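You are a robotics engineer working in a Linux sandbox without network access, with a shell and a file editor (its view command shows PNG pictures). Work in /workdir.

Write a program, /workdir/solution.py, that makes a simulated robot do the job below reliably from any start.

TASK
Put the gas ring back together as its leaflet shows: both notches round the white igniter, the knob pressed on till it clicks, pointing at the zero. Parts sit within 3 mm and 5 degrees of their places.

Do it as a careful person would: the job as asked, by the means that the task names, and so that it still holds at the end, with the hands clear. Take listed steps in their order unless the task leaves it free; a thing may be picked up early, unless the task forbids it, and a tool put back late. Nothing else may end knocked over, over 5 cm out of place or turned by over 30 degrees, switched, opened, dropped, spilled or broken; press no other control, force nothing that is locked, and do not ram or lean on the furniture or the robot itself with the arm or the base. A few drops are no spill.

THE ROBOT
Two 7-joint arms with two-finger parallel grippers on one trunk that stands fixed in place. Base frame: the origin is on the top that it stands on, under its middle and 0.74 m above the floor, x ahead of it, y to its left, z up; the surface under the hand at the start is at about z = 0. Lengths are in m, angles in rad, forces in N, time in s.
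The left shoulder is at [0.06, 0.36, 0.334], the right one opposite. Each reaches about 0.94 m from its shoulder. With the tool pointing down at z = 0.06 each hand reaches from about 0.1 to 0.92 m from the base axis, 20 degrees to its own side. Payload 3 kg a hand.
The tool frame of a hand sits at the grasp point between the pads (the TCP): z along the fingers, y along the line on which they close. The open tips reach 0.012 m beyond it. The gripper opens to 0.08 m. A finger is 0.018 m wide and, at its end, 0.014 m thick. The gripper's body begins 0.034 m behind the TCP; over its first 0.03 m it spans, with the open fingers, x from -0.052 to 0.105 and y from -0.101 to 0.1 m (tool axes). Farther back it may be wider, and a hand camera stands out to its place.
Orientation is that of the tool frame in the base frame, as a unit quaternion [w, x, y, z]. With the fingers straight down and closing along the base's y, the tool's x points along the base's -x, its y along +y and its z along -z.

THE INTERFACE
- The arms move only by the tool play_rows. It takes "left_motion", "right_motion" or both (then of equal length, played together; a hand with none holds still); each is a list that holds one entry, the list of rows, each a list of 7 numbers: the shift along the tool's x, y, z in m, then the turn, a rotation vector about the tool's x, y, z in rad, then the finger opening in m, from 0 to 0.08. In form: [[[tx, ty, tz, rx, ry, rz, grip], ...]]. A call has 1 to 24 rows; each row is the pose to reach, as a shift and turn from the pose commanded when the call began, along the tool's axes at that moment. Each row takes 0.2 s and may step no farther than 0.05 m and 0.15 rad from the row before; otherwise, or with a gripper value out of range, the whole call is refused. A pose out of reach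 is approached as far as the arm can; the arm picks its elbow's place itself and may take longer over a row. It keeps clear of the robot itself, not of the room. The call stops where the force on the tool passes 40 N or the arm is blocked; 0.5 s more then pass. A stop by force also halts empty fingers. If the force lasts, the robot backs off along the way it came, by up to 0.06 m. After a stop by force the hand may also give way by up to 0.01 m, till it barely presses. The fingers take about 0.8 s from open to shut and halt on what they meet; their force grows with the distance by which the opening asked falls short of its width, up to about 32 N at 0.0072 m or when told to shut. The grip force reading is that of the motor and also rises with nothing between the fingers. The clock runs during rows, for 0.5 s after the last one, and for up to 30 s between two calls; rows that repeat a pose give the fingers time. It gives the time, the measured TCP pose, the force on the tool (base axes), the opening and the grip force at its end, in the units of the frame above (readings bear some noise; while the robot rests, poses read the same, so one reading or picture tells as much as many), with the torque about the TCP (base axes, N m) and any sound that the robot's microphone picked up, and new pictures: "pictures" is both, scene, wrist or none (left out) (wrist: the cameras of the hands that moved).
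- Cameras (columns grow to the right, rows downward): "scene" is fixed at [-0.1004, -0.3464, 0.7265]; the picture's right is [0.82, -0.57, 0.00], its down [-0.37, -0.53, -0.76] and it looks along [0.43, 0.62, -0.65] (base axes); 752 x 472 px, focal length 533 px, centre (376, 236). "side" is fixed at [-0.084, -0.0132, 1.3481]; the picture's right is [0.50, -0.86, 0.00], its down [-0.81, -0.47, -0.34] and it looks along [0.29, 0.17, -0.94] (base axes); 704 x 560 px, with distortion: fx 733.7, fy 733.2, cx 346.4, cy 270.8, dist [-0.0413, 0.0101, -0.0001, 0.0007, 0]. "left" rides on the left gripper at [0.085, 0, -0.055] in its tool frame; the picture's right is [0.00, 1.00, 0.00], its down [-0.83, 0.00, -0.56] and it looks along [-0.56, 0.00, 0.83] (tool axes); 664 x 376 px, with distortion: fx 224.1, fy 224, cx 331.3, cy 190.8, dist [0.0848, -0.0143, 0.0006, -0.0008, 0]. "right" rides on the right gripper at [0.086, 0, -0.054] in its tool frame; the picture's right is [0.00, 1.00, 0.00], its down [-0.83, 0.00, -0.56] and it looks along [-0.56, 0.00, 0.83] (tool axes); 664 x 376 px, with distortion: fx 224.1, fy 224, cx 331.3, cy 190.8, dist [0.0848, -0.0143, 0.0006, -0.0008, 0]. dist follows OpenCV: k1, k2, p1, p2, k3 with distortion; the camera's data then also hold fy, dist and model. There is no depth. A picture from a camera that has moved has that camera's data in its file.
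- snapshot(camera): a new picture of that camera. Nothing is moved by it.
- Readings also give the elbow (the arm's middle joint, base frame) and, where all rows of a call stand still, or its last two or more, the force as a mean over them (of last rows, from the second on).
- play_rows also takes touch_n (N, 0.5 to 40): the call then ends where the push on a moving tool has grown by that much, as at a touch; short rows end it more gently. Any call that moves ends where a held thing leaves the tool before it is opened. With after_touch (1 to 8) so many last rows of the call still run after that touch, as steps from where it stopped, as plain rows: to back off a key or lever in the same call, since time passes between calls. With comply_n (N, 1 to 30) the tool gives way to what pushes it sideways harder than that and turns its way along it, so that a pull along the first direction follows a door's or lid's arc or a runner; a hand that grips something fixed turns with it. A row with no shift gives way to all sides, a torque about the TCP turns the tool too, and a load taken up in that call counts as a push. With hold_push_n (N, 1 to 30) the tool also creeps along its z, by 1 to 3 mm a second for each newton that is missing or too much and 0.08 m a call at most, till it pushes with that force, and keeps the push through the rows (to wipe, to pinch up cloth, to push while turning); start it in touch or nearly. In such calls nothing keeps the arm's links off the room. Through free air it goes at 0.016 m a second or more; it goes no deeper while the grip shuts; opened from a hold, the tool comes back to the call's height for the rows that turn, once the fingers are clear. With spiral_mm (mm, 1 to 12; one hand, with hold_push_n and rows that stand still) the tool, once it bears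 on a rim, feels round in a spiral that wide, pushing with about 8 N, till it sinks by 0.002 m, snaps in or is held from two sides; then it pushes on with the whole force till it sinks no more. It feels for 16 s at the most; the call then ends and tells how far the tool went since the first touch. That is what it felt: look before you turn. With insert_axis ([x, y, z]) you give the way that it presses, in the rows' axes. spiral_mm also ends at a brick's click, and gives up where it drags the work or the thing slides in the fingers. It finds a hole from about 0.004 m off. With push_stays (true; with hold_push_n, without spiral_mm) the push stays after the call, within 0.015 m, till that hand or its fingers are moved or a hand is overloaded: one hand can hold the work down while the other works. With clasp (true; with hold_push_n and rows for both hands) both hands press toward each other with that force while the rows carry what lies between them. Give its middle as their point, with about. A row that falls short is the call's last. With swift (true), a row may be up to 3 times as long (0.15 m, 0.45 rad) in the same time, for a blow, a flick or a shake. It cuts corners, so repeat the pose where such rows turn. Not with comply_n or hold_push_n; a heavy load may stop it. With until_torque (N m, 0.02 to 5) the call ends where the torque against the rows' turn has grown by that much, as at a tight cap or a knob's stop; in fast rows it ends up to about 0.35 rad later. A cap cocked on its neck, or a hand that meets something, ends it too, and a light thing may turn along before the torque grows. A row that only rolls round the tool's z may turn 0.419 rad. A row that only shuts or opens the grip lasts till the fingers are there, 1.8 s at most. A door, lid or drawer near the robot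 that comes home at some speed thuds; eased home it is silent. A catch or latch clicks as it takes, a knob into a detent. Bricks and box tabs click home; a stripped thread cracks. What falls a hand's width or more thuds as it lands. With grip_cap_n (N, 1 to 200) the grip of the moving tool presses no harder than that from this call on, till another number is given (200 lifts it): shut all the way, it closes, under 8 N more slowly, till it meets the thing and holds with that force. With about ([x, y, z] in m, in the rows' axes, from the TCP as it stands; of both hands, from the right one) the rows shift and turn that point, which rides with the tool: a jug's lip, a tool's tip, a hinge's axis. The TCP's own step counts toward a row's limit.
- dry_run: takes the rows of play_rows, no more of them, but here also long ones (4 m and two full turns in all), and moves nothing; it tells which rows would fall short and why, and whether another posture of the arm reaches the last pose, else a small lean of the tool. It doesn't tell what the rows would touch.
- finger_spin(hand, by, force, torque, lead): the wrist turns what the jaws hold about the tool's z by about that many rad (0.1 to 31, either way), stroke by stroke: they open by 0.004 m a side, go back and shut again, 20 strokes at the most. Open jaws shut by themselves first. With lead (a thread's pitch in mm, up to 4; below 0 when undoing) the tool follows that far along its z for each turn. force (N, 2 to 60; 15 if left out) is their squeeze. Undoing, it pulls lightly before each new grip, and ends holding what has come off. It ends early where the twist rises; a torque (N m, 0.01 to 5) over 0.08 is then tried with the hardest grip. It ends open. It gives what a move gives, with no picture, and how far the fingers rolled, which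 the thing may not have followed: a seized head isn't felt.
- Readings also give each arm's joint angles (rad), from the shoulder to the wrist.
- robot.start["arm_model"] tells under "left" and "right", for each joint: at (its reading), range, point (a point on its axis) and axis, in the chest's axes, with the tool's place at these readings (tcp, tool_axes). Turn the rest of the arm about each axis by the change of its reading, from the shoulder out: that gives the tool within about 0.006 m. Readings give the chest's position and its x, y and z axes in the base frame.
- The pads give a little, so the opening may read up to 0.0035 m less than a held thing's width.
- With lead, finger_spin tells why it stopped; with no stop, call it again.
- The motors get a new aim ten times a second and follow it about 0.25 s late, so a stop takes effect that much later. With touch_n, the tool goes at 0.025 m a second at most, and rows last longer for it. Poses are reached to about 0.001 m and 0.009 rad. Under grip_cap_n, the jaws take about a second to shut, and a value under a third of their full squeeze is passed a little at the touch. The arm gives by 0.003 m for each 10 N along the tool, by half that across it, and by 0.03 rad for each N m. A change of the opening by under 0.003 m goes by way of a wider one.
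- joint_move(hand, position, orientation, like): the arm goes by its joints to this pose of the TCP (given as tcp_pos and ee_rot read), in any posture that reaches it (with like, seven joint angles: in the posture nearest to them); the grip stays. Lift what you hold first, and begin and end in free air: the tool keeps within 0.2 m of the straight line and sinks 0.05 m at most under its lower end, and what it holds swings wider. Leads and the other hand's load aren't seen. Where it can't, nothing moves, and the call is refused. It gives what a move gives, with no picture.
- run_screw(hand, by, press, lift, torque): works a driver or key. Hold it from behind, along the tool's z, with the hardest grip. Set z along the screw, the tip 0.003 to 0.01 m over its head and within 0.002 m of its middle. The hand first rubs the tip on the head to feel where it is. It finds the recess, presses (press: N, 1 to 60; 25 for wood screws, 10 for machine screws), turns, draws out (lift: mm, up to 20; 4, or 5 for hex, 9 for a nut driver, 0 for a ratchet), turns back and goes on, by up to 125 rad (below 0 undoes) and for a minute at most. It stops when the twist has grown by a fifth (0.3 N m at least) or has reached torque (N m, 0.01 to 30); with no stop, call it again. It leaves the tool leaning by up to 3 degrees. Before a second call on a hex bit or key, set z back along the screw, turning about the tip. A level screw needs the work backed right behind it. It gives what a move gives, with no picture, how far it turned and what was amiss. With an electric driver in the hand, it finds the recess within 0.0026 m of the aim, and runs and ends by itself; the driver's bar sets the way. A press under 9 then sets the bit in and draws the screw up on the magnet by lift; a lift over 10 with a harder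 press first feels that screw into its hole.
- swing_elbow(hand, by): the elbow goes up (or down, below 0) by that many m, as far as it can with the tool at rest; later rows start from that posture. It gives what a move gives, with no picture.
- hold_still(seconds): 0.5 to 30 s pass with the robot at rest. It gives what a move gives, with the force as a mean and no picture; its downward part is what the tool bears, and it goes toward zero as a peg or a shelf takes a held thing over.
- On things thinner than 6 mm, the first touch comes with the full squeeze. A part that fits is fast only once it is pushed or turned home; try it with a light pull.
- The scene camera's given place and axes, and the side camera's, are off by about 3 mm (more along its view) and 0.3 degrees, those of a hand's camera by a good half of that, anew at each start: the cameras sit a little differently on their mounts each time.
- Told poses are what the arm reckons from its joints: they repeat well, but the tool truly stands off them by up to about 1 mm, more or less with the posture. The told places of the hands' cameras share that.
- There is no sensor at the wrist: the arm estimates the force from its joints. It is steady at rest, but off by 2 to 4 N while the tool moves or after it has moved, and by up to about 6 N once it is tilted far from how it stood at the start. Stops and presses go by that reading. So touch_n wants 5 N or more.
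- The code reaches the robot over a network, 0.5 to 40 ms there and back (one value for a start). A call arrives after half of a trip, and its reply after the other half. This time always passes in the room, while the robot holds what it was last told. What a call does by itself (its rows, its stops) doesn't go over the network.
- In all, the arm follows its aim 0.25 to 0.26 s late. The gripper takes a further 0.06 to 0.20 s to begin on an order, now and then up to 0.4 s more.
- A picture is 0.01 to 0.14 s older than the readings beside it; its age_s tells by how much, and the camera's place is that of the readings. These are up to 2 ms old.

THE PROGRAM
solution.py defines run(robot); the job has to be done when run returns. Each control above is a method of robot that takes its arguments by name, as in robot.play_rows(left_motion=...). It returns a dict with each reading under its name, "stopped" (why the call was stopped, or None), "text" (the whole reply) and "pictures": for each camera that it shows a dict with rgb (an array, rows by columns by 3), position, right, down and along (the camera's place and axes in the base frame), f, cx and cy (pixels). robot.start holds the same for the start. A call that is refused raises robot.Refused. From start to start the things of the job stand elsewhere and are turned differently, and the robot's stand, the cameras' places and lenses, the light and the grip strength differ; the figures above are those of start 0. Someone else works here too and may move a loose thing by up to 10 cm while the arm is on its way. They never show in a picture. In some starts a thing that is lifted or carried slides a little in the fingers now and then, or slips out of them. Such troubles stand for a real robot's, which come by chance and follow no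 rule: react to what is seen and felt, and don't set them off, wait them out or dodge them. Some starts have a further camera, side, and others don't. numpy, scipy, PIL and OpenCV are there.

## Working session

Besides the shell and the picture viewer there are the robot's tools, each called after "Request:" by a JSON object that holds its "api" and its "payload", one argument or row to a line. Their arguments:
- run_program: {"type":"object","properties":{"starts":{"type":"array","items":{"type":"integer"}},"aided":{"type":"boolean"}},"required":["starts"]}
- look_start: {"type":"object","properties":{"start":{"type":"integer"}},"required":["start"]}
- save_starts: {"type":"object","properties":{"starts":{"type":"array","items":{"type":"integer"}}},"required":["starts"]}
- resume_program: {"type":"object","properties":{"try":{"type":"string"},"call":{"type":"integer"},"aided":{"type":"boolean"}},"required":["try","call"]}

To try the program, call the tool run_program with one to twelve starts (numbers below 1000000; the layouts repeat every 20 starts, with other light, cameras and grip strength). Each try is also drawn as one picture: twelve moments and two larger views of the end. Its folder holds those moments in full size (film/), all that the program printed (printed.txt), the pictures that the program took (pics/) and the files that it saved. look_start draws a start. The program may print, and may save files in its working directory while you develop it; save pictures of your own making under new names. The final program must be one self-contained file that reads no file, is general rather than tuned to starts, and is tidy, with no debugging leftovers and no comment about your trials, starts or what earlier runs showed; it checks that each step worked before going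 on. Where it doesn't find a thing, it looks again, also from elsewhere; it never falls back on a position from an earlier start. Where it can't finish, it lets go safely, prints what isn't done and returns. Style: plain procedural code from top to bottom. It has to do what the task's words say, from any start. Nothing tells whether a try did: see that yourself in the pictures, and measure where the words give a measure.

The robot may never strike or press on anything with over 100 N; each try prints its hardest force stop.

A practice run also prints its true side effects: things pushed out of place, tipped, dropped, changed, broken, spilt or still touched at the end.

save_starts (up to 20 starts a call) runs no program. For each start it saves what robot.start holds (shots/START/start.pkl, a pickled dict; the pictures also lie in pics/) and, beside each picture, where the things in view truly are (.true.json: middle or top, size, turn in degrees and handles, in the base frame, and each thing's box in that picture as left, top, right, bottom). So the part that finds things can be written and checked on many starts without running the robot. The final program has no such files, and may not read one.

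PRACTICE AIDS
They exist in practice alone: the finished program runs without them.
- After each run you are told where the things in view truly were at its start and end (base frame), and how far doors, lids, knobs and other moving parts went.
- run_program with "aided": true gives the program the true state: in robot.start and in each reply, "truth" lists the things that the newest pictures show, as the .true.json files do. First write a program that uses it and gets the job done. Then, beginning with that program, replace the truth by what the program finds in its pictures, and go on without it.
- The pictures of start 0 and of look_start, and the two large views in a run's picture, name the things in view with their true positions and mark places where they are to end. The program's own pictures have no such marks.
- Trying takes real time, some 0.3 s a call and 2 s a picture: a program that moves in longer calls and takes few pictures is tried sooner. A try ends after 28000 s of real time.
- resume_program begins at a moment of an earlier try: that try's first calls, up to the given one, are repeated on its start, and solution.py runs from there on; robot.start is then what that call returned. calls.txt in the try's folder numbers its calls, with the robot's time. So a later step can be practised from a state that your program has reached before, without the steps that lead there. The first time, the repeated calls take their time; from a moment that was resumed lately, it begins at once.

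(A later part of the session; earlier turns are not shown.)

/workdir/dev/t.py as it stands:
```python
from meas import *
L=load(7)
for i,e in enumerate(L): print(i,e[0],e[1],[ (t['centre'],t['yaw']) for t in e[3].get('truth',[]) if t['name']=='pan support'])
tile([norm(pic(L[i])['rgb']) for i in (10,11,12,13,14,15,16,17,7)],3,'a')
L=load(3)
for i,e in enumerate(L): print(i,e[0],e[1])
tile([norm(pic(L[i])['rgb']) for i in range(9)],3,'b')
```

```bash
cd /workdir && cat src/b_vision.py
```

```text
# ---------------------------------------------------------------- seeing

HANDS = ('left', 'right')
CAMERA_MOUNT = frame(0.085, 0, -0.0551, yaw=90 * DEG, roll=-np.arcsin(0.5622))

# How far a fit may move a thing: mm along x, y and z, then degrees about them.
SPREAD_UNITS = np.array([MM, MM, MM, DEG, DEG, DEG])
STANDING = np.array([4, 4, 0, 0, 0, 3]) * SPREAD_UNITS
LYING = np.array([2, 2, 0.7, 0.15, 0.15, 3]) * SPREAD_UNITS
LOOSE = np.array([4, 4, 4, 7, 7, 4]) * SPREAD_UNITS
KNOWN = np.array([1.2, 1.2, 0.8, 0.15, 0.15, 0.25]) * SPREAD_UNITS
SEATED = np.array([1, 1, 0.7, 0.7, 0.7, 2]) * SPREAD_UNITS
MOUNTED = np.array([2, 2, 3, 0.2, 0.2, 0.2]) * SPREAD_UNITS
# These three are in the axes of the tool that holds the thing.
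GRIPPED = np.array([0.7, 1.5, 0.15, 0.3, 0.3, 3]) * SPREAD_UNITS
FIRM = np.array([0.2, 0.3, 0.15, 0.4, 0.4, 0.5]) * SPREAD_UNITS
SLID = np.array([3.1, 0.4, 3.1, 1, 6, 5]) * SPREAD_UNITS

SCATTER = np.random.default_rng(0).normal(size=(1500, 6)) * (np.arange(1500) % 15 > 0)[:, None]


def make_view(world, hand, picture, width):
    """A hand camera's picture without its distortion, with the tool's pose at that moment."""
    lens = np.array([[picture['f'], 0, picture['cx']],
                     [0, picture.get('fy', picture['f']), picture['cy']], [0, 0, 1]], float)
    rgb = np.asarray(picture['rgb'], np.float32)
    lookup = cv2.initUndistortRectifyMap(lens, np.array(picture.get('dist', [0] * 5), float),
                                         None, lens, rgb.shape[1::-1], cv2.CV_32FC1)
    valid = cv2.remap(np.ones(rgb.shape[:2], np.uint8), *lookup, cv2.INTER_NEAREST)
    camera = frame(*picture['position'])
    axes = np.array([picture['right'], picture['down'], picture['along']], float).T
    camera[:3, :3] = Rotation.from_matrix(axes).as_matrix()
    image = blur(cv2.remap(rgb, *lookup, cv2.INTER_CUBIC), 0.6).clip(0)
    return {'hand': hand, 'width': width, 'lens': lens, 'mounts': world['mounts'],
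            'tool': camera @ inv(CAMERA_MOUNT), 'image': image, 'load': {},
            'grain': np.median(abs(np.diff(image, axis=1))),
            'valid': cv2.erode(valid, np.ones((11, 11)), borderValue=0) > 0}


def blur(image, sigma):
    return cv2.GaussianBlur(image, (0, 0), sigma)


def camera_of(view):
    return view['tool'] @ view['mounts'][view['hand']]


def project(view, pose, points):
    seen = apply(inv(camera_of(view)) @ pose, points) @ view['lens'].T
    return np.where(seen[:, 2:] > 0.01, seen[:, :2] / seen[:, 2:].clip(0.01), -1)


def visible(view, pose, points, others):
    """Which points of a thing are in the picture and hidden by neither fingers nor others."""
    column, row = project(view, pose, points).astype(int).T
    rows, columns = view['valid'].shape
    seen = view['valid'][row.clip(0, rows - 1), column.clip(0, columns - 1)]
    things = {**others, **view['load']}
    screens = [(SHAPES[name]['solids'], place) for name, place in things.items()]
    for solids, place in screens + [(finger_solids(view['width']), view['tool'])]:
        eye = (inv(place) @ camera_of(view))[:3, 3]
        rays = apply(inv(place) @ pose, points[seen]) - eye
        seen[seen] = ~blocked(solids, eye, rays - 3 * MM * unit(rays), 0.5 * MM)
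    return seen


def edge_profiles(view, shape, samples, pose, others, offsets):
    """How strongly the picture shows each visible sample, at these offsets across it in pixels.

    Returns the samples' indices, pixels, normals and strengths from 0 to 1.
    """
    eye = (inv(pose) @ camera_of(view))[:3, 3]
    index = np.flatnonzero(visible(view, pose, samples[:, :3], others))
    index = index[~blocked(shape['solids'], eye, samples[index, :3] - eye, -0.2 * MM)]
    rays = unit(samples[index, :3] - eye)
    aside = 0.002 * unit(np.cross(samples[index, 3:6], rays))
    outward = (blocked(shape['solids'], eye, rays - aside).astype(int)
               - blocked(shape['solids'], eye, rays + aside))
    keep = (samples[index, 6] != OUTLINE) | (outward != 0)
    index, outward = index[keep], outward[keep, None]
    points, directions, look = samples[index, :3], samples[index, 3:6], samples[index, 6:]
    pixels = project(view, pose, points)
    along = project(view, pose, points + 0.7 * MM * directions) - pixels
    normals = unit(along)[:, ::-1] * [1, -1]
    if not len(index):
        return index, pixels, normals, np.zeros((0, len(offsets)))

    def colours(shift, smear):
        spots = (pixels + shift * normals)[:, None] + offsets[:, None] * normals[:, None]
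        return sum(cv2.remap(view['image'], np.float32(spots + k * smear[:, None]), None,
                             cv2.INTER_CUBIC) for k in (-1, 0, 1)) / 3

    before, after = colours(-0.7, along), colours(0.7, along)
    rise = after - before
    contrast = np.sqrt((rise ** 2).mean(2) + 3 * rise.var(2))
    if shape['tint'] is not None:
        tinted = np.max([rise @ mix * outward for mix in shape['tint']], 0)
        contrast = np.where(look == OUTLINE, tinted, contrast)
    if (look >= DARK_LINE).any():
        beside = project(view, pose, points + 2.2 * MM * np.cross(directions, [0, 0, 1]))
        width = abs(((beside - pixels) * normals).sum(1, keepdims=True)).clip(1.5)
        left, middle, right = (colours(k * width, normals * width / 4).mean(2) for k in (-1, 0, 1))
        sign = np.where(look == DARK_LINE, -1, 1)
        ridge = sign * (middle - (left + right) / 2) - 0.35 * abs(left - right)
        contrast = np.where(look >= DARK_LINE, ridge, contrast)
    faint = 0.5 + 4 * view['grain'] + 0.03 * after.mean((1, 2)).clip(0)[:, None]
    return index, pixels, normals, contrast.clip(0) / (contrast.clip(0) + faint)


def match_edges(view, shape, pose, others, span):
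    """The picture's best edge within span pixels of each visible sample.

    Returns the samples' points, the edges as planes through the camera, and their strengths.
    """
    samples, offsets = shape['edges'], np.arange(-span, span + 0.1, 0.25)
    index, pixels, normals, power = edge_profiles(view, shape, samples, pose, others, offsets)
    left, middle, right = power[:, :-2], power[:, 1:-1], power[:, 2:]
    peaks = middle * ((middle >= left) & (middle > right))
    best = (peaks * np.exp(-0.5 * (offsets[1:-1] / span) ** 2)).argmax(1)
    chosen = np.arange(len(best)), best
    left, middle, right, peaks = left[chosen], middle[chosen], right[chosen], peaks[chosen]
    fraction = (right - left) / (2 * (2 * middle - left - right).clip(1e-6))
    found = pixels + normals * (offsets[best + 1] + 0.25 * fraction.clip(-1, 1))[:, None]
    planes = np.c_[normals, -(normals * found).sum(1)] @ view['lens']
    return samples[index, :3], planes, ((peaks - 0.2) / 0.25).clip(0, 1)


def edge_rates(view, pose, axes, points, planes):
    """How many pixels the points lie off their edges, and how fast that changes with a step of
    the thing (along axes given in its frame) and with a step of the camera.
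    """
    to_camera = inv(camera_of(view)) @ pose
    seen = apply(to_camera, points)
    slope = planes / seen[:, 2:]
    own = slope @ (to_camera @ axes)[:3, :3]
    return ((slope * seen).sum(1), np.c_[own, np.cross(apply(inv(axes), points), own)],
            -np.c_[slope, np.cross(seen, slope)])


def rough_step(shape, views, pose, axes, spread, others, taken):
    """The step, in units of the spread, that lays the most samples on edges. Many steps are
    tried, and again more closely round the best, so that a neighbouring edge is no trap.
    """
    offsets = np.arange(-20, 20.1, 0.5)
    rates, peaks = [], []
    for view in views:
        samples = shape['edges'][::1 + len(shape['edges']) * len(views) // 1200]
        index, pixels, normals, power = edge_profiles(view, shape, samples, pose, others, offsets)
        planes = np.c_[normals, -(normals * pixels).sum(1)] @ view['lens']
        rates.append(edge_rates(view, pose, axes, samples[index, :3], planes)[1] * spread)
        peaks.append((power - 0.15).clip(0) * (power == maximum_filter1d(power, 3)))
    rates, peaks = np.vstack(rates), np.vstack(peaks)
    if len(rates) < 10:
        return np.zeros(6)
    peaks[:, :6] = peaks[:, -6:] = 0
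    steps = SCATTER * (0.4 if taken.any() else 1)
    for width in (2.5, 1.8, 1.3, 1.0, 0.8):
        reward = np.max([np.roll(peaks, k, 1) * np.exp(-(k / width) ** 2 / 8)
                         for k in range(-6, 7)], 0)
        columns = np.rint(2 * (steps @ rates.T - offsets[0])).astype(int).clip(0, len(offsets) - 1)
        score = reward[np.arange(len(rates)), columns].mean(1)
        score = score - 0.004 * ((taken + steps) ** 2).sum(1)
        best = steps[np.unique(-score, return_index=True)[1][:60]]
        firmness = rates.T @ rates / len(rates) / (0.35 * width) ** 2 + 9 * np.eye(6)
        steps = best.repeat(15, 0) + SCATTER[:15 * len(best)] @ inv(np.linalg.cholesky(firmness))
    return best[0]


def aim_pointer(views, pose, others):
    """Turn the knob by the direction of its pointer alone, which no error of place disturbs."""
    shape = {**SHAPES['knob'], 'edges': SHAPES['knob']['marks']}
    for span in (4, 3, 2):
        firmness, pull = 0.002, 0.0
        for view in views:
            points, planes, strength = match_edges(view, shape, pose, others, span)
            error, own, _ = edge_rates(view, pose, np.eye(4), points, planes)
            shift, turn = strength * own[:, 1], strength * own[:, 5] * DEG
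            turn -= shift * (shift @ turn) / (shift @ shift + 1e-9)
            firmness, pull = firmness + turn @ turn, pull - turn @ (strength * error)
        pose = pose @ frame(yaw=np.clip(pull / firmness, -5, 5) * DEG)
    return pose


def fit(name, views, pose, spread, others, axes=np.eye(4), calibrate=False):
    """Move a thing's pose till its edges lie on those in the views; with calibrate, move the
    cameras on their mounts too. Returns the pose and the share of its edges that were found.
    """
    total = np.zeros(18)
    for _ in range(0 if calibrate else 1 + (spread[0] > 3 * MM)):
        step = rough_step(SHAPES[name], views, pose, axes, spread, others, total[:6])
        total[:6] += step
        pose = pose @ axes @ pose_of_step(step * spread) @ inv(axes)
    spread = np.r_[spread, MOUNTED * calibrate, MOUNTED * calibrate]
    for span in (6, 4, 3, 2, 1.5) if calibrate else (2, 1.5):
        matches = [match_edges(view, SHAPES[name], pose, others, span) for view in views]
        for scale in (0.6, 0.4, 0.3, 0.3):
            normal, pull, agreed = np.eye(18), -total, []
            for view, (points, planes, strength) in zip(views, matches):
                error, own, mount = edge_rates(view, pose, axes, points, planes)
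                mounts = [mount * (view['hand'] == hand) for hand in HANDS]
                rates = np.hstack([own] + mounts) * spread
                weight = 0.4 * strength / (1 + (error / (scale * span)) ** 2)
                normal = normal + rates.T * weight @ rates
                pull = pull - rates.T * weight @ error
                agreed += list(strength * np.exp(-(error / 0.9) ** 4))
            step = np.linalg.solve(normal, pull)
            total += step
            steps = (step * spread).reshape(3, 6)
            pose = pose @ axes @ pose_of_step(steps[0]) @ inv(axes)
            for hand, change in zip(HANDS, steps[1:]):
                views[0]['mounts'][hand] = views[0]['mounts'][hand] @ pose_of_step(change)
    if name == 'knob':
        pose = aim_pointer(views, pose, others)
    return pose, sum(agreed) / (len(agreed) + 5)


def evidence(name, views, samples, pose, others):
    """For each sample, how far the views speak for an edge there (above 0) or against one."""
    score = np.zeros(len(samples))
    for view in views:
        index, _, _, power = edge_profiles(view, SHAPES[name], samples, pose, others, np.zeros(1))
        score[index] += (power[:, 0] - 0.25) / len(views)
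    return score


def turn_to_marks(name, views, pose, others):
    """Turn a round part about its axis so that its notch, slots or pointer match the views.

    Also returns by how much that turn beats every clearly different one.
    """
    marks, mouth = SHAPES[name]['marks'], SHAPES[name]['mouth']
    if not len(marks):
        return pose, np.inf
    angles = np.arange(360) * DEG
    samples = np.vstack([moved_samples(frame(yaw=a), np.vstack([marks, mouth])) for a in angles])
    signs = np.r_[np.ones(len(marks)), -np.ones(len(mouth))]
    score = evidence(name, views, samples, pose, others).reshape(360, -1) @ signs
    best = angles[score.argmax()]
    rivals = abs(wrapped(angles - best)) > (8 if name == 'crown' else 20) * DEG
    return pose @ frame(yaw=best), score.max() - score[rivals].max()


def past_fingers(view):
    """The mask of the pixels that show the room and not the hand."""
    if 'open' not in view:
        rows, columns = view['valid'].shape
        row, column = np.mgrid[2:rows:4, 2:columns:4]
        mount = view['mounts'][view['hand']]
        rays = np.dstack([column, row, np.ones_like(row)]) @ (mount[:3, :3] @ inv(view['lens'])).T
        hand = blocked(finger_solids(view['width']), mount[:3, 3], rays.reshape(-1, 3), 3.5 * MM)
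        hand = cv2.resize(np.float32(hand.reshape(row.shape)), (columns, rows))
        view['open'] = np.float32(view['valid'] & (hand == 0))
    return view['open']


def flatten(view, image, grid, z):
    """Lay an image of this view onto a level grid (corner, cell, counts) at height z."""
    corner, cell, counts = grid
    cells = np.array([[0, cell, corner[0]], [cell, 0, corner[1]], [0, 0, z], [0, 0, 1]])
    return cv2.warpPerspective(image, view['lens'] @ inv(camera_of(view))[:3] @ cells,
                               (int(counts[1]), int(counts[0])),
                               flags=cv2.INTER_LINEAR | cv2.WARP_INVERSE_MAP)


def grid_points(grid):
    corner, cell, counts = grid
    return corner + cell * np.dstack(np.indices(counts))


def likely_poses(name, views, low, high, floor):
    """The places between two corners where a thing lying level on this floor best explains
    the edges that the views agree on.
    """
    shape = SHAPES[name]
    cell = 6 * MM if name == 'stove' else 2 * MM
    grid = np.array(low), cell, ((np.array(high) - low) / cell).astype(int)
    spots = grid_points(grid)
    signed = shape['tint'] is not None
    field, weights = 0, 1e-6
    for view in views:
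        levels = np.log(view['image'] + 15)
        levels = levels @ np.float32(shape['tint']).mean(0) if signed else levels.mean(2)
        flat = flatten(view, np.dstack([levels, past_fingers(view)]), grid, floor + shape['face'])
        along_x, along_y = np.gradient(blur(flat[..., 0], 0.6))
        slope = along_x + 1j * along_y
        eye = camera_of(view)[:3, 3]
        weight = cv2.erode(flat[..., 1], np.ones((5, 5))) > 0.99
        weight = weight / (((spots - eye[:2]) ** 2).sum(2) + eye[2] ** 2) ** 3
        direction = np.exp(1j * np.angle(slope) * (1 if signed else 2))
        field = field + weight * direction * abs(slope) / (abs(slope) + (0.1 if signed else 0.03))
        weights = weights + weight
    field = np.complex64(field / weights)
    half = int(shape['radius'] / cell) + 2
    turns = shape['symmetry'] and not len(shape['marks'])
    angles = np.arange(0, shape['symmetry'], 1.5 * cell / shape['radius']) if turns else [0.0]
    peaks = []
    for angle in angles:
        outline = moved_samples(frame(yaw=angle), shape['outline'])
        kernel = np.zeros((2 * half + 1, 2 * half + 1), np.complex64)
        np.add.at(kernel, tuple(np.rint(half - outline[:, :2] / cell).astype(int).T),
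                  (outline[:, 4] + 1j * outline[:, 3]) ** (1 if signed else 2) / len(outline))
        score = np.float32(fftconvolve(field, kernel, 'same').real)
        tops = (score == cv2.dilate(score, np.ones((7, 7)))) & (score > max(0.08, score.max() / 2))
        peaks += [(value, *spot, angle) for value, spot in zip(score[tops], spots[tops])]
    poses = []
    for _, x, y, angle in sorted(peaks, reverse=True):
        if len(poses) < 6 and all(norm(pose[:2, 3] - [x, y]) > 4 * cell for pose in poses):
            poses.append(frame(x, y, floor, angle))
    return poses


def best_views(name, views, pose, others, count):
    """The views that show the most of a thing from nearest by."""
    def worth(view):
        share = visible(view, pose, SHAPES[name]['outline'][::3, :3], others).mean()
        return share ** 2 / norm(camera_of(view)[:3, 3] - pose[:3, 3])
    return sorted(views, key=worth, reverse=True)[:count]


def recognise(name, views, pose, spread, others, axes=np.eye(4)):
    """Fit a thing from a rough guess. Returns its pose and how well the views bear it out."""
    marks, plain = SHAPES[name]['marks'], SHAPES[name]['plain']
    views = best_views(name, views, pose, others, 3)
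    pose, quality = fit(name, views, pose, spread, others, axes)
    if len(marks):
        pose, lead = turn_to_marks(name, views, pose, others)
        pose, quality = fit(name, views, pose, spread / 2, others, axes)
        if name == 'knob' and lead < 3:
            quality *= 0.5
    if len(plain):
        quality -= 2 * max(0, 0.08 + evidence(name, views, plain, pose, others).mean())
    return pose, quality


def detect(name, views, low, high, others):
    """The best pose for a thing that stands between two corners of the table, with its quality."""
    found = [recognise(name, views, pose, STANDING, others)
             for pose in likely_poses(name, views, low, high, 0)
             if all(norm(pose[:2, 3] - place[:2, 3]) > 0.02 for place in others.values())]
    return max(found, key=lambda pair: pair[1], default=(None, 0.0))


# ---------------------------------------------------------------- the room

CELL = 2.5 * MM
LEAFLET_LEAN, LEAFLET_TOP = np.tan(30 * DEG), 0.27
PEG_TOP = 0.122


def texture(view):
    """The fine detail of a view at even contrast, with the mask of what counts as a 4th channel."""
    mask = past_fingers(view)[..., None]
    levels = np.log(blur(view['image'], 0.8) + 15)
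    grey = levels.mean(2)
    detail = np.dstack([grey, 1.5 * (levels[..., 0] - levels[..., 2]), 3 * (levels[..., 1] - grey)])
    detail -= np.median(detail, axis=(0, 1))
    detail = (detail - blur(detail * mask, 4) / (blur(mask, 4)[..., None] + 1e-3)) * mask
    return np.dstack([detail / np.sqrt(blur((detail ** 2).sum(2), 3) + 0.04 ** 2)[..., None], mask])


def agreement(views, textures, grid, z):
    """How well the views agree, cell by cell, that there is a marked surface at height z."""
    layers = np.array([flatten(view, image, grid, z) for view, image in zip(views, textures)])
    count, squares = layers[..., 3].sum(0), (layers[..., :3] ** 2).sum((0, 3))
    shared = ((layers[..., :3].sum(0) ** 2).sum(2) - squares) / (count * (count - 1)).clip(1)
    return blur(shared, 1.8).clip(0) / (blur(squares / count.clip(1), 1.8) + 0.06) * (count > 2.5)


def leaflet_heights(views, grid, nearest):
    """The heights of the leaflets that lean along the back of the table, beyond x = nearest,
    and of the wall behind them. The ends of the grid, which the views show badly, count as taken.
    """
    corner, _, (_, columns) = grid
    textures = [texture(view) for view in views]
    levels = np.arange(0.03, 0.15, 3 * MM)
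    strips = [((nearest + z * LEAFLET_LEAN, corner[1]), CELL, (50, columns)) for z in levels]
    score = np.mean([agreement(views, textures, *layer) ** 2 for layer in zip(strips, levels)], 0)
    feet = cv2.blur(score ** 2, (81, 1)).argmax(0)
    taken = np.uint8([score[feet, np.arange(columns)] > 0.16])
    taken = cv2.morphologyEx(taken, cv2.MORPH_CLOSE, np.ones((1, 17)))
    taken = cv2.morphologyEx(taken, cv2.MORPH_OPEN, np.ones((1, 51)))
    feet = np.where(taken, feet, np.median(feet))
    taken |= abs(np.arange(columns) - columns / 2) > 0.3 * columns
    behind = grid_points(grid)[..., 0] - nearest
    heights = taken * ((behind - CELL * feet) / LEAFLET_LEAN).clip(0, LEAFLET_TOP)
    return np.where(behind > 0.29, 1.0, heights)


def stand_heights(views, grid, stove, farthest):
    """The heights of the green stands, whose thin pegs count as a block over the whole stand."""
    total = 0
    for view in views:
        mask = past_fingers(view)
        green = np.log(view['image'][..., 1] + 5) - np.log(view['image'][..., 0] + 5)
        green -= np.median(green)
        total = total + flatten(view, np.dstack([green * mask, mask]), grid, 0.02)
    spots = grid_points(grid)
    green = total[..., 0] > 0.1 * total[..., 1].clip(1)
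    green &= (abs(spots[..., 1] - stove[1, 3]) > 0.22) & (spots[..., 0] < farthest)
    green = cv2.morphologyEx(np.uint8(green), cv2.MORPH_CLOSE, np.ones((7, 7)))
    green = cv2.morphologyEx(green, cv2.MORPH_OPEN, np.ones((9, 9)))
    stands = np.zeros(green.shape, np.float32)
    for contour in cv2.findContours(green, cv2.RETR_EXTERNAL, cv2.CHAIN_APPROX_SIMPLE)[0]:
        cv2.fillConvexPoly(stands, cv2.convexHull(contour), 1.0)
    return np.maximum(0.025 * stands, PEG_TOP * cv2.erode(stands, np.ones((11, 11))))


def map_room(views, stove):
    """A grid round the stove with the heights of what stands there and isn't part of the job."""
    grid = np.array([-0.1, stove[1, 3] - 0.7]), CELL, (380, 560)
    back = apply(stove, SHAPES['stove']['outline'][:, :3])[:, 0].max()
    return grid, np.maximum(leaflet_heights(views, grid, back),
                            stand_heights(views, grid, stove, back + 0.03))


def cells_of(grid, points):
    corner, cell, counts = grid
    cells = np.rint((points[:, :2] - corner) / cell).astype(int)
    return tuple(cells.clip(0, np.array(counts) - 1).T)


def others_than(world, name):
    return {other: pose for other, pose in world['poses'].items() if other != name}


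def obstacles(world, name, margin):
    """The height map of all but the named part, widened by the margin; bare table counts as -1."""
    grid, heights = world['room']
    heights = np.float32(np.where(heights > 0, heights, -1))
    for other, pose in others_than(world, name).items():
        points = apply(pose, SHAPES[other]['cover'])
        np.maximum.at(heights, cells_of(grid, points), points[:, 2])
    size = 2 * round(margin / CELL) + 1
    return grid, cv2.dilate(heights, cv2.getStructuringElement(cv2.MORPH_ELLIPSE, (size, size)))


def overlaps(height_map, points):
    """How far each point lies under the surface of a height map."""
    grid, heights = height_map
    return heights[cells_of(grid, points)] - points[:, 2]
```

```bash
cd /workdir && cat src/c_motion.py; cat dev/build.sh; cat dev/sub.py
```

```text
# ---------------------------------------------------------------- moving

SIDE = {'left': 1, 'right': -1}
SHOULDERS = {hand: np.array([0.06, 0.36 * SIDE[hand], 0.334]) for hand in HANDS}
BASE_RADIUS, TRUNK_RADIUS = 0.095, 0.065
DOWN = frame(pitch=np.pi)
WRIST = np.array([0, 0, -0.207])
NEAREST, FARTHEST, WIDEST_TWIST = 0.255, 0.80, 160 * DEG
SAFE_HEIGHT, HIGHEST = 0.34, 0.38
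OPEN = 0.08
GENTLE_SQUEEZE, FULL_SQUEEZE = 7, 200
EMPTY_HAND = hand_points(0, OPEN)
FOREARM = np.mgrid[-0.19:-0.04:6j, -0.135:0.135:10j, -0.05:-0.05:1j].reshape(3, -1).T


def arm_coordinates(hand, tool):
    """The wrist's bearing and distance from the shoulder, the tool's height, its twist from the
    middle of the last joint's range, its pitch and its roll.
    """
    x, y, _ = apply(tool, WRIST) - SHOULDERS[hand]
    yaw, pitch, roll = Rotation.from_matrix((tool @ DOWN)[:3, :3]).as_euler('ZYX')
    bearing = np.arctan2(y, x)
    twist = wrapped(yaw - bearing + SIDE[hand] * 45 * DEG)
    return np.array([bearing, np.hypot(x, y), tool[2, 3], twist, pitch, roll])


def tool_at(hand, coordinates):
    bearing, distance, height, twist, pitch, roll = coordinates
    tool = frame(0, 0, height, twist + bearing - SIDE[hand] * 45 * DEG, pitch, roll) @ DOWN
    wrist = SHOULDERS[hand][:2] + distance * np.array([np.cos(bearing), np.sin(bearing)])
    tool[:2, 3] = wrist - apply(tool, WRIST)[:2]
    return tool


def other_hand(hand):
    return 'right' if hand == 'left' else 'left'


def reach_cost(hand, tool):
    """Grows toward the limits of the arm and is infinite beyond them."""
    bearing, distance, _, twist, _, _ = arm_coordinates(hand, tool)
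    cramped = (distance - NEAREST) / 0.085
    slack = min((FARTHEST - distance) / 0.06, (WIDEST_TWIST - abs(twist)) / (35 * DEG),
                (105 * DEG - abs(bearing)) / (15 * DEG))
    if min(cramped, slack) < 0:
        return np.inf
    return (10 * max(0, 1 - cramped) ** 2 + 3 * max(0, 1 - slack) ** 2
            + 0.1 * abs(twist) + 0.3 * abs(bearing))


def pillar_gap(points, hand):
    """How far points stay from the trunk, the arms' bases and the other arm's wider shoulder."""
    bulge = np.interp(points[:, 2], (0.2, 0.27), (0, 0.04))
    gaps = [norm(points[:, :2] - SHOULDERS[arm][:2], axis=1) - BASE_RADIUS - bulge * (arm != hand)
            for arm in HANDS]
    return np.min(gaps + [norm(points[:, :2], axis=1) - TRUNK_RADIUS])


def forearm_meets(height_map, hand, tool):
    """Whether the underside of the forearm's wide end would touch something."""
    wrist = frame(*apply(tool, WRIST), arm_coordinates(hand, tool)[0])
    return overlaps(height_map, apply(wrist, FOREARM)).max() > 0


def between(start, end, stride):
    """Evenly spaced poses after start, up to end; a turn counts by an arm of 0.3 m."""
    step = step_between(start, end)
    count = 1 + int(max(norm(step[:3]), 0.3 * norm(step[3:])) / stride)
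    return [start @ pose_of_step(step * (i + 1) / count) for i in range(count)]


def route(hand, start, end, points, height_map, slopes=(0, 1)):
    """Tool poses from start to end, round the shoulder and above all that is in the way. With a
    slope of 0 they keep to one height; with 1 they are low wherever they can be.
    """
    first, last = arm_coordinates(hand, start), arm_coordinates(hand, end)
    shares = np.linspace(0, 1, 2 + int(max(abs(last - first) * [30, 50, 0, 8, 8, 8])))
    apart = 0.02 * abs(np.subtract.outer(range(len(shares)), range(len(shares))))
    choices = []
    for bulge, slope in itertools.product((0, 0.05, -0.05, 0.1, -0.1, 0.15), slopes):
        track = first + shares[:, None] * (last - first)
        room = np.clip(track[:, 1] + bulge, NEAREST + 0.075, FARTHEST - 0.03) - track[:, 1]
        track[:, 1] += room * np.sin(np.pi * shares)
        track[:, 2] = 0
        tools = [tool_at(hand, coordinates) for coordinates in track]
        floors = np.array([overlaps(height_map, apply(tool, points)).max() for tool in tools])
        floors = maximum_filter1d(floors + 0.018, 3).clip(min(first[2], last[2]), HIGHEST)
        floors[0], floors[-1] = first[2], last[2]
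        tools = list(map(raised, tools, (floors - slope * apart).max(1)))
        tools = between(start, tools[0], 0.04) + tools[1:] + between(tools[-1], end, 0.04)
        crowding = sum(max(0, 0.01 - pillar_gap(apply(tool, points), hand)) for tool in tools)
        choices.append((floors.max() + 5 * crowding + 0.1 * abs(bulge), [start] + tools))
        if floors.max() <= max(first[2], last[2]) and not crowding:
            break
    return min(choices, key=lambda choice: choice[0])[1]


def row_to(start, tool, opening):
    return [float(value) for value in (*step_between(start, tool), opening)]


def measured_tool(reply, hand):
    w, x, y, z = reply[hand + '_ee_rot']
    tool = frame(*reply[hand + '_tcp_pos'])
    tool[:3, :3] = Rotation.from_quat([x, y, z, w]).as_matrix()
    return tool


def sounds_in(reply):
    return ''.join(line for line in reply['text'].splitlines() if line.startswith('heard'))


def play(world, rows, **options):
    """Play rows for one hand or both; tells whether they ran to their end.

    Rows count from where a hand was last told to be, which is kept in world['tools'].
    """
    motions = {hand + '_motion': [rows[hand]] for hand in rows}
    reply = world['reply'] = world['robot'].play_rows(**motions, **options)
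    world['heard'] += sounds_in(reply)
    ran = not reply['stopped']
    for hand in rows:
        aim = world['tools'][hand] @ pose_of_step(rows[hand][-1][:6])
        measured = measured_tool(reply, hand)
        miss = step_between(aim, measured)
        there = ran and norm(miss[:3]) < 4 * MM and norm(miss[3:]) < 2.5 * DEG
        ran = ran and (there or 'out of reach' not in reply['text'])
        world['tools'][hand] = aim if there else measured
        if 'left the tool' in reply['text']:
            world['holding'], world['last seen'] = False, measured[:3, 3]
    return ran


def move(world, paths, stride=0.04, **options):
    """Take hands through lists of poses of equal length, at most stride metres a row."""
    tracks = {hand: [world['tools'][hand]] for hand in paths}
    for goals in zip(*paths.values()):
        starts = [track[-1] for track in tracks.values()]
        steps = [step_between(start, goal) for start, goal in zip(starts, goals)]
        count = 1 + int(max(max(norm(step[:3]), 0.3 * norm(step[3:])) for step in steps) / stride)
        for track, start, step in zip(tracks.values(), starts, steps):
            track += [start @ pose_of_step(step * (i + 1) / count) for i in range(count)]
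    tracks = {hand: track + track[-1:] for hand, track in tracks.items()}
    for i in range(1, max(map(len, tracks.values())), 22):
        rows = {hand: [row_to(track[i - 1], tool, world['openings'][hand])
                       for tool in track[i:i + 22]] for hand, track in tracks.items()}
        if not play(world, rows, **options):
            return False
    return True


def follow(world, hand, path, stride=0.04):
    """Take a hand along a path; if it is held up, it goes back to where the path began."""
    if move(world, {hand: path}, stride):
        return True
    nearest = np.argmin([norm(step_between(world['tools'][hand], tool)) for tool in path])
    move(world, {hand: path[max(0, nearest - 1)::-1]}, stride)
    return False


def ease(world, hand, tool, stride=4 * MM):
    """Move slowly and stop at a touch; tells whether the hand got there."""
    return move(world, {hand: [tool]}, stride, touch_n=8)


def rise(world, hand, height):
    return move(world, {hand: [raised(world['tools'][hand], height)]}, stride=0.012)


def set_fingers(world, hand, opening, squeeze=FULL_SQUEEZE):
    world['openings'][hand] = float(min(opening, OPEN))
    play(world, {hand: [[0.0] * 6 + [world['openings'][hand]]] * 3}, grip_cap_n=squeeze)


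def look(world, hand):
    """A view from where the hand is. Moves are aimed by sight, so the pose that is kept for the
    hand is drawn toward the one that comes with the picture.
    """
    reply = world['robot'].snapshot(camera=hand)
    world['heard'] += sounds_in(reply)
    view = make_view(world, hand, reply['pictures'][hand], world['reply'][hand + '_width'])
    tool = world['tools'][hand]
    world['tools'][hand] = tool @ pose_of_step(0.7 * step_between(tool, view['tool']))
    return view


def can_follow(world, hand, path):
    """Ask the robot whether the hand can go through these poses."""
    rows = [[0.0] * 7]
    for index in np.unique(np.linspace(0, len(path) - 1, 24).round().astype(int)):
        row = row_to(world['tools'][hand], path[index], world['openings'][hand])
        turns = [row[3:6] + laps * 2 * np.pi * unit(np.array(row[3:6])) for laps in (0, -1, 1)]
        row[3:6] = min(turns, key=lambda turn: norm(turn - rows[-1][3:6])).tolist()
        rows.append(row)
    return 'short' not in world['robot'].dry_run(**{hand + '_motion': [rows[1:]]})['text']


def is_twisted(world, hand):
    """Whether the elbow has drifted to the side or the wrist has turned over."""
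    joints = world['reply'][hand + '_joint angles']
    return abs(joints[2]) > 0.7 or abs(joints[4]) > 1.6


def untwist(world, hand, tool):
    """Go to this pose by the joints, into the posture with the elbow up."""
    x, y, z, w = Rotation.from_matrix(tool[:3, :3]).as_quat().tolist()
    plain = [-SIDE[hand] * float(arm_coordinates(hand, tool)[0]), -0.4, 0, 2.4, 0, 1.15, -0.8]
    with contextlib.suppress(world['robot'].Refused):
        world['reply'] = world['robot'].joint_move(hand=hand, position=tool[:3, 3].tolist(),
                                                   orientation=[w, x, y, z], like=plain)
        world['tools'][hand] = measured_tool(world['reply'], hand)


def park(world, hand, outward=0.42):
    """Lift a hand out of the way, so far to its own side."""
    side = outward - 0.36
    bearing, distance = SIDE[hand] * np.arctan2(side, 0.3), max(0.38, np.hypot(side, 0.3))
    goal = tool_at(hand, [bearing, distance, SAFE_HEIGHT, 0, 0, 0])
    if norm(step_between(world['tools'][hand], goal)) > 0.02:
        height_map = obstacles(world, None, 10 * MM)
        move(world, {hand: route(hand, world['tools'][hand], goal, EMPTY_HAND, height_map)})
    if is_twisted(world, hand) and world['tools'][hand][2, 3] > 0.15:
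        untwist(world, hand, goal)


def make_way(world, hand, tools):
    """Put this arm into a plain posture, and park the other clear of where this one is going."""
    if is_twisted(world, hand):
        park(world, hand)
    other = other_hand(hand)
    outward = max([0.42] + [SIDE[other] * tool[1, 3] + 0.4 for tool in tools])
    _, y, z = world['tools'][other][:3, 3]
    if SIDE[other] * y < outward - 0.03 or z < SAFE_HEIGHT - 0.06:
        park(world, other, outward)


def travel(world, hand, goal):
    """Take an empty hand to a pose above the table; tells whether it got there."""
    make_way(world, hand, [goal])
    path = route(hand, world['tools'][hand], goal, EMPTY_HAND, obstacles(world, None, 10 * MM))
    return can_follow(world, hand, path) and follow(world, hand, path)


def look_round(world, point, count, hands=HANDS, distances=(0.22, 0.28, 0.36)):
    """Views of a point from so many different sides, taken by one of these hands."""
    height_map = obstacles(world, None, 20 * MM)
    choices = []
    yaws = range(0, 360, 20)
    for hand, yaw, pitch, distance in itertools.product(hands, yaws, (5, 22), distances):
        tool = (frame(*point, yaw * DEG, pitch * DEG) @ DOWN @ frame(*-CAMERA_MOUNT[:3, 3])
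                @ frame(*-distance * CAMERA_MOUNT[:3, 2]))
        cloud = apply(tool, EMPTY_HAND)
        cost = reach_cost(hand, tool) + 5 * distance + pitch / 100
        if (cost < np.inf and tool[2, 3] > 0.14 and overlaps(height_map, cloud).max() < -0.025
                and pillar_gap(cloud, hand) > 0.02):
            choices.append((cost, hand, yaw, tool))
    views, used = [], []
    choices.sort(key=lambda choice: choice[0])
    for spacing, (_, hand, yaw, tool) in itertools.product((70, 30), choices):
        if (len(views) < count and (spacing < 70 or all(view['hand'] == hand for view in views))
                and all(abs(wrapped(yaw - other, 360)) > spacing for other in used)):
            world['openings'][hand] = OPEN
            if travel(world, hand, tool):
                views.append(look(world, hand))
                used.append(yaw)
    return views


#!/bin/bash
cd /workdir
if [ "$1" = final ]; then cat src/[a-d]_*.py > solution.py; else cat src/[a-d]_*.py dev/hooks.py $1 > solution.py; fi
python -c "import runpy;runpy.run_path('solution.py')" && wc -l solution.py
A,B,C,D=['/workdir/src/'+n for n in('a_geometry.py','b_vision.py','c_motion.py','d_job.py')];H='/workdir/dev/hooks.py'
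def sub(f,a,b):
    s=open(f).read();assert s.count(a)==1,(f,a,s.count(a));open(f,'w').write(s.replace(a,b))
def func(f,name,text):
    import re
    s=open(f).read();m=re.search(r'^def '+name+r'\(.*?(?=^\n\n\S|\Z)',s,re.S|re.M);assert m,name
    open(f,'w').write(s[:m.start()]+(text.strip('\n')+'\n' if text else '')+s[m.end()+(0 if text else 2):])
```

```bash
cd /workdir && cat dev/hooks.py; cat dev/p_all.py; cat /tmp/t.py; cat dev/k3.py; cat dev/sum2.py
```

```text
# ================= dev hooks
import os as _os, resource as _rs, pickle as _pk, sys as _sys, time as _time, traceback as _tb
_NM={'stove':'gas ring','pan':'drip pan','crown':'burner crown','cap':'burner cap','support':'pan support','star':'coffee pot star','collar':'knob collar','knob':'gas knob'}
_D={'views':[],'fits':[],'log':[],'name':'stove','w':None,'plans':[]}
def _log(*a):
    w=_D['w'];_D['log'].append('%5.0f '%(w['reply']['clock'] if w and 'reply' in w else 0)+' '.join(str(x) for x in a))
def _p6(p):
    e=Rotation.from_matrix(p[:3,:3]).as_euler('ZYX')/DEG
    return '(%.1f %.1f %.1f|%.1f %.1f %.1f)'%(*(p[:3,3]/MM),*e)
def _s6(a,b): return '[%.2f %.2f %.2f|%.2f %.2f %.2f]'%tuple(step_between(a,b)/SPREAD_UNITS)
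class _Spy:
    def __init__(s,r): s.r=r;s.start=r.start;s.Refused=r.Refused;s.n=0
    def __getattr__(s,k):
        f=getattr(s.r,k)
        def g(**kw):
            r=f(**kw);s.n+=1
            if k=='snapshot':
                if 'heard' in r['text']: _log('CALL',s.n,'snapshot',r['text'][:200])
                _D.update({'ring':t['centre'] for t in r.get('truth',[]) if t['name']=='gas ring'})
                _D['truth']=[t for t in r.get('truth',[]) if t['name']==_NM[_D['name']]]
            elif k=='dry_run':
                if 'short' in r['text']: _log('DRY',r['text'][:330])
            else:
                ex=[l for l in r['text'].split('\n') if l and 'joints allow' not in l and 'stops so far' not in l and not l.startswith(('clock','left_','right_','chest'))]
                h='left' if 'left_motion' in kw or kw.get('hand')=='left' else 'right'
                if ex or r['stopped']: _log('CALL',s.n,k,h,r[h+'_ft_force'],r[h+'_width'],' | '.join(ex)[:400])
            return r
        return g
def _wrap(fn,after):
    f=globals()[fn]
    def g(*a,**k):
        r=f(*a,**k);after(r,*a,**k);return r
    globals()[fn]=g
def _a_look(v,w,h):
    _D['w']=w;v['id']=len(_D['views']);v['truth']=_D.get('truth');v['call']=w['robot'].n
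    _os.makedirs('views',exist_ok=True);np.savez('views/%d.npz'%v['id'],image=v['image'].astype(np.float16),valid=v['valid'])
    _D['views'].append({k:x for k,x in v.items() if k not in('image','valid','open','mounts')})
def _tr(v): return ' '.join('T(%s y%s t%s z%s)'%(t['centre'][:2],t['yaw'],t['tilt'],t['foot_top_z'][0]) for t in v.get('truth') or [])
def _a_fit(r,name,views,pose,spread,others,axes=None,calibrate=False):
    who=_sys._getframe(2).f_code.co_name
    if who in ('recognise','<genexpr>','<listcomp>'): return
    _D['fits'].append((who,name,[v['id'] for v in views],pose,r[0],r[1],dict(others)))
    _log('  f%d'%(len(_D['fits'])-1),who,name,'v%d/%d'%(views[-1]['id'],len(views)),'q%.2f'%r[1],_s6(pose,r[0]),_p6(r[0]) if who in('pick','close_in','survey') else '',_tr(views[-1]) if who in('pick','close_in') else '')
    if calibrate: _log('MOUNT',*[_s6(CAMERA_MOUNT,views[0]['mounts'][h]) for h in HANDS])
def _a_rec(r,name,views,pose,spread,others,*a):
    who=_sys._getframe(2).f_code.co_name
    if who in('detect','judge_guess','novelty'): return
    _D['fits'].append((who,name,[v['id'] for v in views],pose,r[0],r[1],dict(others)))
    _log('  f%d'%(len(_D['fits'])-1),who,name,'v%d/%d'%(views[-1]['id'],len(views)),'q%.2f'%r[1],_s6(pose,r[0]),_tr(views[-1]))
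def _a_detect(r,name,views,low,high,others,*a,**k):
    if r[0] is not None: _D['fits'].append(('detect',name,[v['id'] for v in best_views(name,views,r[0],others,3)],r[0],r[0],r[1],dict(others)))
    _log('  f%d'%(len(_D['fits'])-1),'detect',name,'q%.2f'%r[1],_p6(r[0]) if r[0] is not None else None)
def _a_sight(r,w,name,views,spot,reach):
    if not r: return _log('  sightings none')
    q,sh,p=r[0];_D['fits'].append(('sightings',sh,[v['id'] for v in views],p,p,q,dict(w['poses'])))
    _log('  f%d'%(len(_D['fits'])-1),'sightings',sh.replace(' ','_'),'v%d'%views[0]['id'],'q%.2f'%q,_p6(p),max((_tr(v) for v in views),key=len),' '.join('%s:%.2f'%(s[:4],q) for q,s,x in r[1:] if q>.3 and (s!=sh or norm(x[:3,3]-p[:3,3])>.02))[:40])
def _a_plan(r,w,name,*a):
    if r is None: return _log('PLAN',name,None)
    h,g,goal=r['hand'],r['grasp'],r['target']@r['turn'];f=lambda t:'r%.3f tw%.0f yaw%.0f'%(arm_coordinates(h,t)[1],arm_coordinates(h,t)[3]/DEG,np.arctan2(-t[1,0],-t[0,0])/DEG)
    _log('PLAN',name.replace(' ','_'),h,'call',w['robot'].n,'pitch %.0f'%(arm_coordinates(h,goal@g)[4]/DEG+.3),f(w['poses'][name]@g),'->',f(goal@g),'cost %.1f'%r['cost'],_p6(goal),'w%.0f'%(r['width']/MM),'J'+','.join('%.1f'%a for a in w['reply'][h+'_joint angles']),r['aim'])
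def _a_watch(r,w,plan,views):
    name=plan['name'];_D['views'][-1]['load']=views[-1]['load']
    if not r: return _log(' WATCH lost',w['reply'][plan['hand']+'_width'])
    e='';t=_D['views'][-1].get('truth')
    if t and 'ring' in _D:
        rel=apply(inv(w['poses']['stove'])@w['poses'][name],np.array([0,0,SHAPES[name]['top']/2]))
        tr=np.array(t[0]['centre'])-[_D['ring'][0]+.016,_D['ring'][1],0]
        e='ERR %.1f %.1f %.1f y%.0f t%.0f'%(*((rel-[-tr[1],tr[0],tr[2]])/MM),t[0]['yaw'],t[0]['tilt'])
    old=plan.get('_held');plan['_held']=plan['held'];d=abs(shift_between(name,old,plan['held'])).max()
    _log(' watch',name,'c%d'%w['robot'].n,_p6(inv(goal_of(w,plan))@w['poses'][name]),'SLIDE '+_s6(np.eye(4),plan['held']@inv(old)) if d>1.5*MM else '',e)
def _a_pick(r,w,p):
    p['_held']=p.get('held');h=p['hand']
    _log('PICK',p['name'].replace(' ','_'),_s6(p['grasp'],inv(p['held'])) if r else None,w['reply'][h+'_width'],w['reply'][h+'_gripper_force'])
_wrap('look',_a_look);_wrap('fit',_a_fit);_wrap('recognise',_a_rec);_wrap('detect',_a_detect);_wrap('plan_step',_a_plan);_wrap('plan_turn_over',_a_plan);_wrap('sightings',_a_sight);_wrap('watch',_a_watch);_wrap('pick',_a_pick)
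_wrap('lower',lambda r,w,p,*a:_log('LOWER',p['name'],bool(r),_tr(_D['views'][-1])))
_wrap('carry',lambda r,w,p,*a:r or _log('CARRYFAIL',_p6(w['tools'][p['hand']])[:18],w['reply'][p['hand']+'_width']))
_wrap('lay_down',lambda r,w,p,*a:_log('LAID',r))
_wrap('search',lambda r,w,n,*a:_log('SEARCH',r,_p6(w['poses'][r]) if r else '',_tr(_D['views'][-1])))
_wrap('is_seated',lambda r,w,n,*a:_log('LETGO',n,bool(r),_p6(inv(seat_of(w,n))@w['poses'][n]) if n in w['poses'] else None))
_ut=untwist
def untwist(w,h,t):
    j=lambda:','.join('%.1f'%a for a in w['reply'][h+'_joint angles']);a=j();z=w['tools'][h][2,3];_ut(w,h,t);_log('UNTW',h[0],'z%.2f'%z,a,'>',j())
_fp=fit_part
def fit_part(w,name):
    _D['name']=name;r=_fp(w,name);_log('DONE',name,r);return r
_run=run
def run(robot):
    t=_time.process_time()
    try: _run(_Spy(robot))
    except Exception: _log('EXC',_tb.format_exc());print('EXC')
    finally:
        _log('END cpu %.0f rss %d'%(_time.process_time()-t,_rs.getrusage(_rs.RUSAGE_SELF).ru_maxrss/1024))
        open('log.txt','w').write('\n'.join(_D['log'])+'\n')
        w=_D['w'] or {}
        _pk.dump({'views':_D['views'],'fits':_D['fits'],'mounts':w.get('mounts'),'room':w.get('room'),'poses':w.get('poses'),'first poses':w.get('first poses'),'nfirst':len(w.get('first views',[]))},open('dev.pkl','wb'))

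# ---- probes, chosen by where the pan lies
_MODES={(268,-156):'drop',(226,-191):'drop',(186,32):'topple',(130,-204):'topple',(235,-272):'skew',(217,169):'skew'}
def _mode(w):
    if 'mode' not in _D:
        p=w['first poses']['pan'][:2,3]/MM;_D['mode']=_MODES[min(_MODES,key=lambda k:norm(p-k))]
    return _D['mode']
_carry=carry;_dropped=set()
def carry(world,plan,pose):
    if plan['name'] in _dropped or plan['aim']!='seat' or _mode(world)=='topple': return _carry(world,plan,pose)
    _dropped.add(plan['name'])
    if _mode(world)=='skew':
        if plan['name'] in('pan','crown','knob'): plan['turn']=plan['turn']@frame(yaw=(7 if plan['name']=='knob' else 4.5)*DEG)
        return _carry(world,plan,pose)
    rng=_D.setdefault('rng',np.random.default_rng(int(abs(world['robot'].start['pictures']['left']['f'])*1000)+SEED))
    if rng.random()>CHANCE: return _carry(world,plan,pose)
    hand,held=plan['hand'],plan['held']
    path=loaded_route(world,plan,held,world['tools'][hand],pose@inv(held))
    f=rng.uniform(0.35,1.0);part=path[:int(f*len(path))+1]
    follow(world,hand,part,0.03)
    _log('PROBEDROP',_p6(inv(world['poses']['stove'])@world['tools'][hand]@held).split('|')[0]+')')
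    set_fingers(world,hand,OPEN);world['holding'],world['last seen']=False,world['tools'][hand][:3,3]
    rise(world,hand,0.04)
    return False
SEED,CHANCE=0,0.75
TIPPING.update({'crown':(111,33),'knob':(69,1)})
_fp2=fit_part
def fit_part(world,name):
    if name in TIPPING and _mode(world)=='topple':
        _D['name']=name;world['mishaps']=[];keep=TIPPING['knob on edge'];TIPPING['knob on edge']=(56,0)
        for i in range(5):
            shape=name if name in world['poses'] else search(world,name)
            if shape is None or 'upturned' in shape: break
            world['last seen']=world['poses'][shape][:3,3]
            plan=plan_turn_over(world,shape)
            if not plan: break
            carry_out(world,plan)
            world['poses'].pop(shape,None)
        TIPPING['knob on edge']=keep
        _log('PROBE-END',shape)
        if shape and 'upturned' in shape:
            plan=plan_turn_over(world,shape)
            if plan: carry_out(world,plan)
        if shape!=name: world['poses'].pop(shape,None)
    return _fp2(world,name)
exec(open('/workdir/dev/show.py').read().split("if __name")[0])
yaw=lambda p:np.arctan2(p[1,0],p[0,0])/DEG
for r,s,V,p0,p,o,t in pickle.load(open('/tmp/pan.pkl','rb')):
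    a,l=turn_to_marks('pan',V[1:],p,o);b,q=recognise('pan',V[1:],p0,SEATED,o)
    print(r,s,'true %d'%(t+90),'fit %.1f'%(yaw(p)-t),'marks %.1f/%.1f'%(yaw(a)-t,l),'rec %.1f q%.2f'%(yaw(b)-t,q),[round(yaw(turn_to_marks('pan',[v],p,o)[0])-t) for v in V])
import sys;args=sys.argv[1:]
exec(open('/workdir/dev/show.py').read().split("if __name__")[0])
out=[]
for d in sorted(glob.glob('/workdir/runs/0*_start*/dev.pkl')):
    r,s=d.split('/')[-2].split('_start')
    if int(r)<16: continue
    try: D=loadrun(r,s)
    except Exception: continue
    for who,n,ids,p0,p,q,o in D['fits']:
        if who=='is_seated' and n=='pan':
            V=[D['views'][i] for i in [ids[0]-1]+ids];t=[v['truth'][0]['yaw'] for v in V if v.get('truth')]
            if not t: continue
            for v in V: v['image'];v['load']={}
            out.append((r,s,[dict(v) for v in V],p0,p,o,t[-1]))
pickle.dump(out,open('/tmp/pan.pkl','wb'))
import sys,glob,re
for d in sorted(glob.glob(f'/workdir/runs/{int(sys.argv[1]):03d}_start*')):
    if len(sys.argv)>2 and d.split('start')[1] not in sys.argv[2:]: continue
    print('=====',d.split('/')[-1]);cur=''
    for l in open(d+'/log.txt'):
        t=l[6:].strip();w=t.split()
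        if not w: continue
        if w[0]=='PLAN': cur+=' |'+(f"{w[2][0].upper()}{w[4]}"+('' if w[-1]=='seat' else w[-1]) if len(w)>5 else 'None')
        elif w[0]=='PROBEDROP': cur+=' DROP'+re.sub(r'\.\d','',t[10:])
        elif w[0]=='LOWER' and w[2]!='True': cur+=' NH'
        elif w[0]=='LETGO' and w[2]!='True': cur+=' BAD'
        elif w[0]=='PICK' and w[2]=='None': cur+=' NOPICK'
        elif w[0]=='WATCH': cur+=' LOST'
        elif w[0]=='EXC': cur+=' EXC'
        elif w[0]=='CALL': cur+=''.join(' <%s %s>'%(w[1],k) for k in('left the tool','leant','passed','blocked') if k in t)
        elif len(w)>4 and w[1]=='sightings': q=w[4];m=re.search(r' t(\d+) z(\S+)\)',t);tr=' t%s z%s'%m.groups() if m else ''
        elif w[0]=='SEARCH': cur+=' S'+(q+tr+(' '+w[1] if w[1] in('None','upturned') else ' edge' if 'edge' in t else '') if ' 0.0|' not in t or 'upt' in t or 'edge' in t else '')
        elif w[0]=='DONE':
            if cur.count(' ')>1: print(w[1],cur[:520],'' if w[2]=='True' else 'FAILED')
            cur=''
        elif w[0]=='END': print(cur,l.strip())
```

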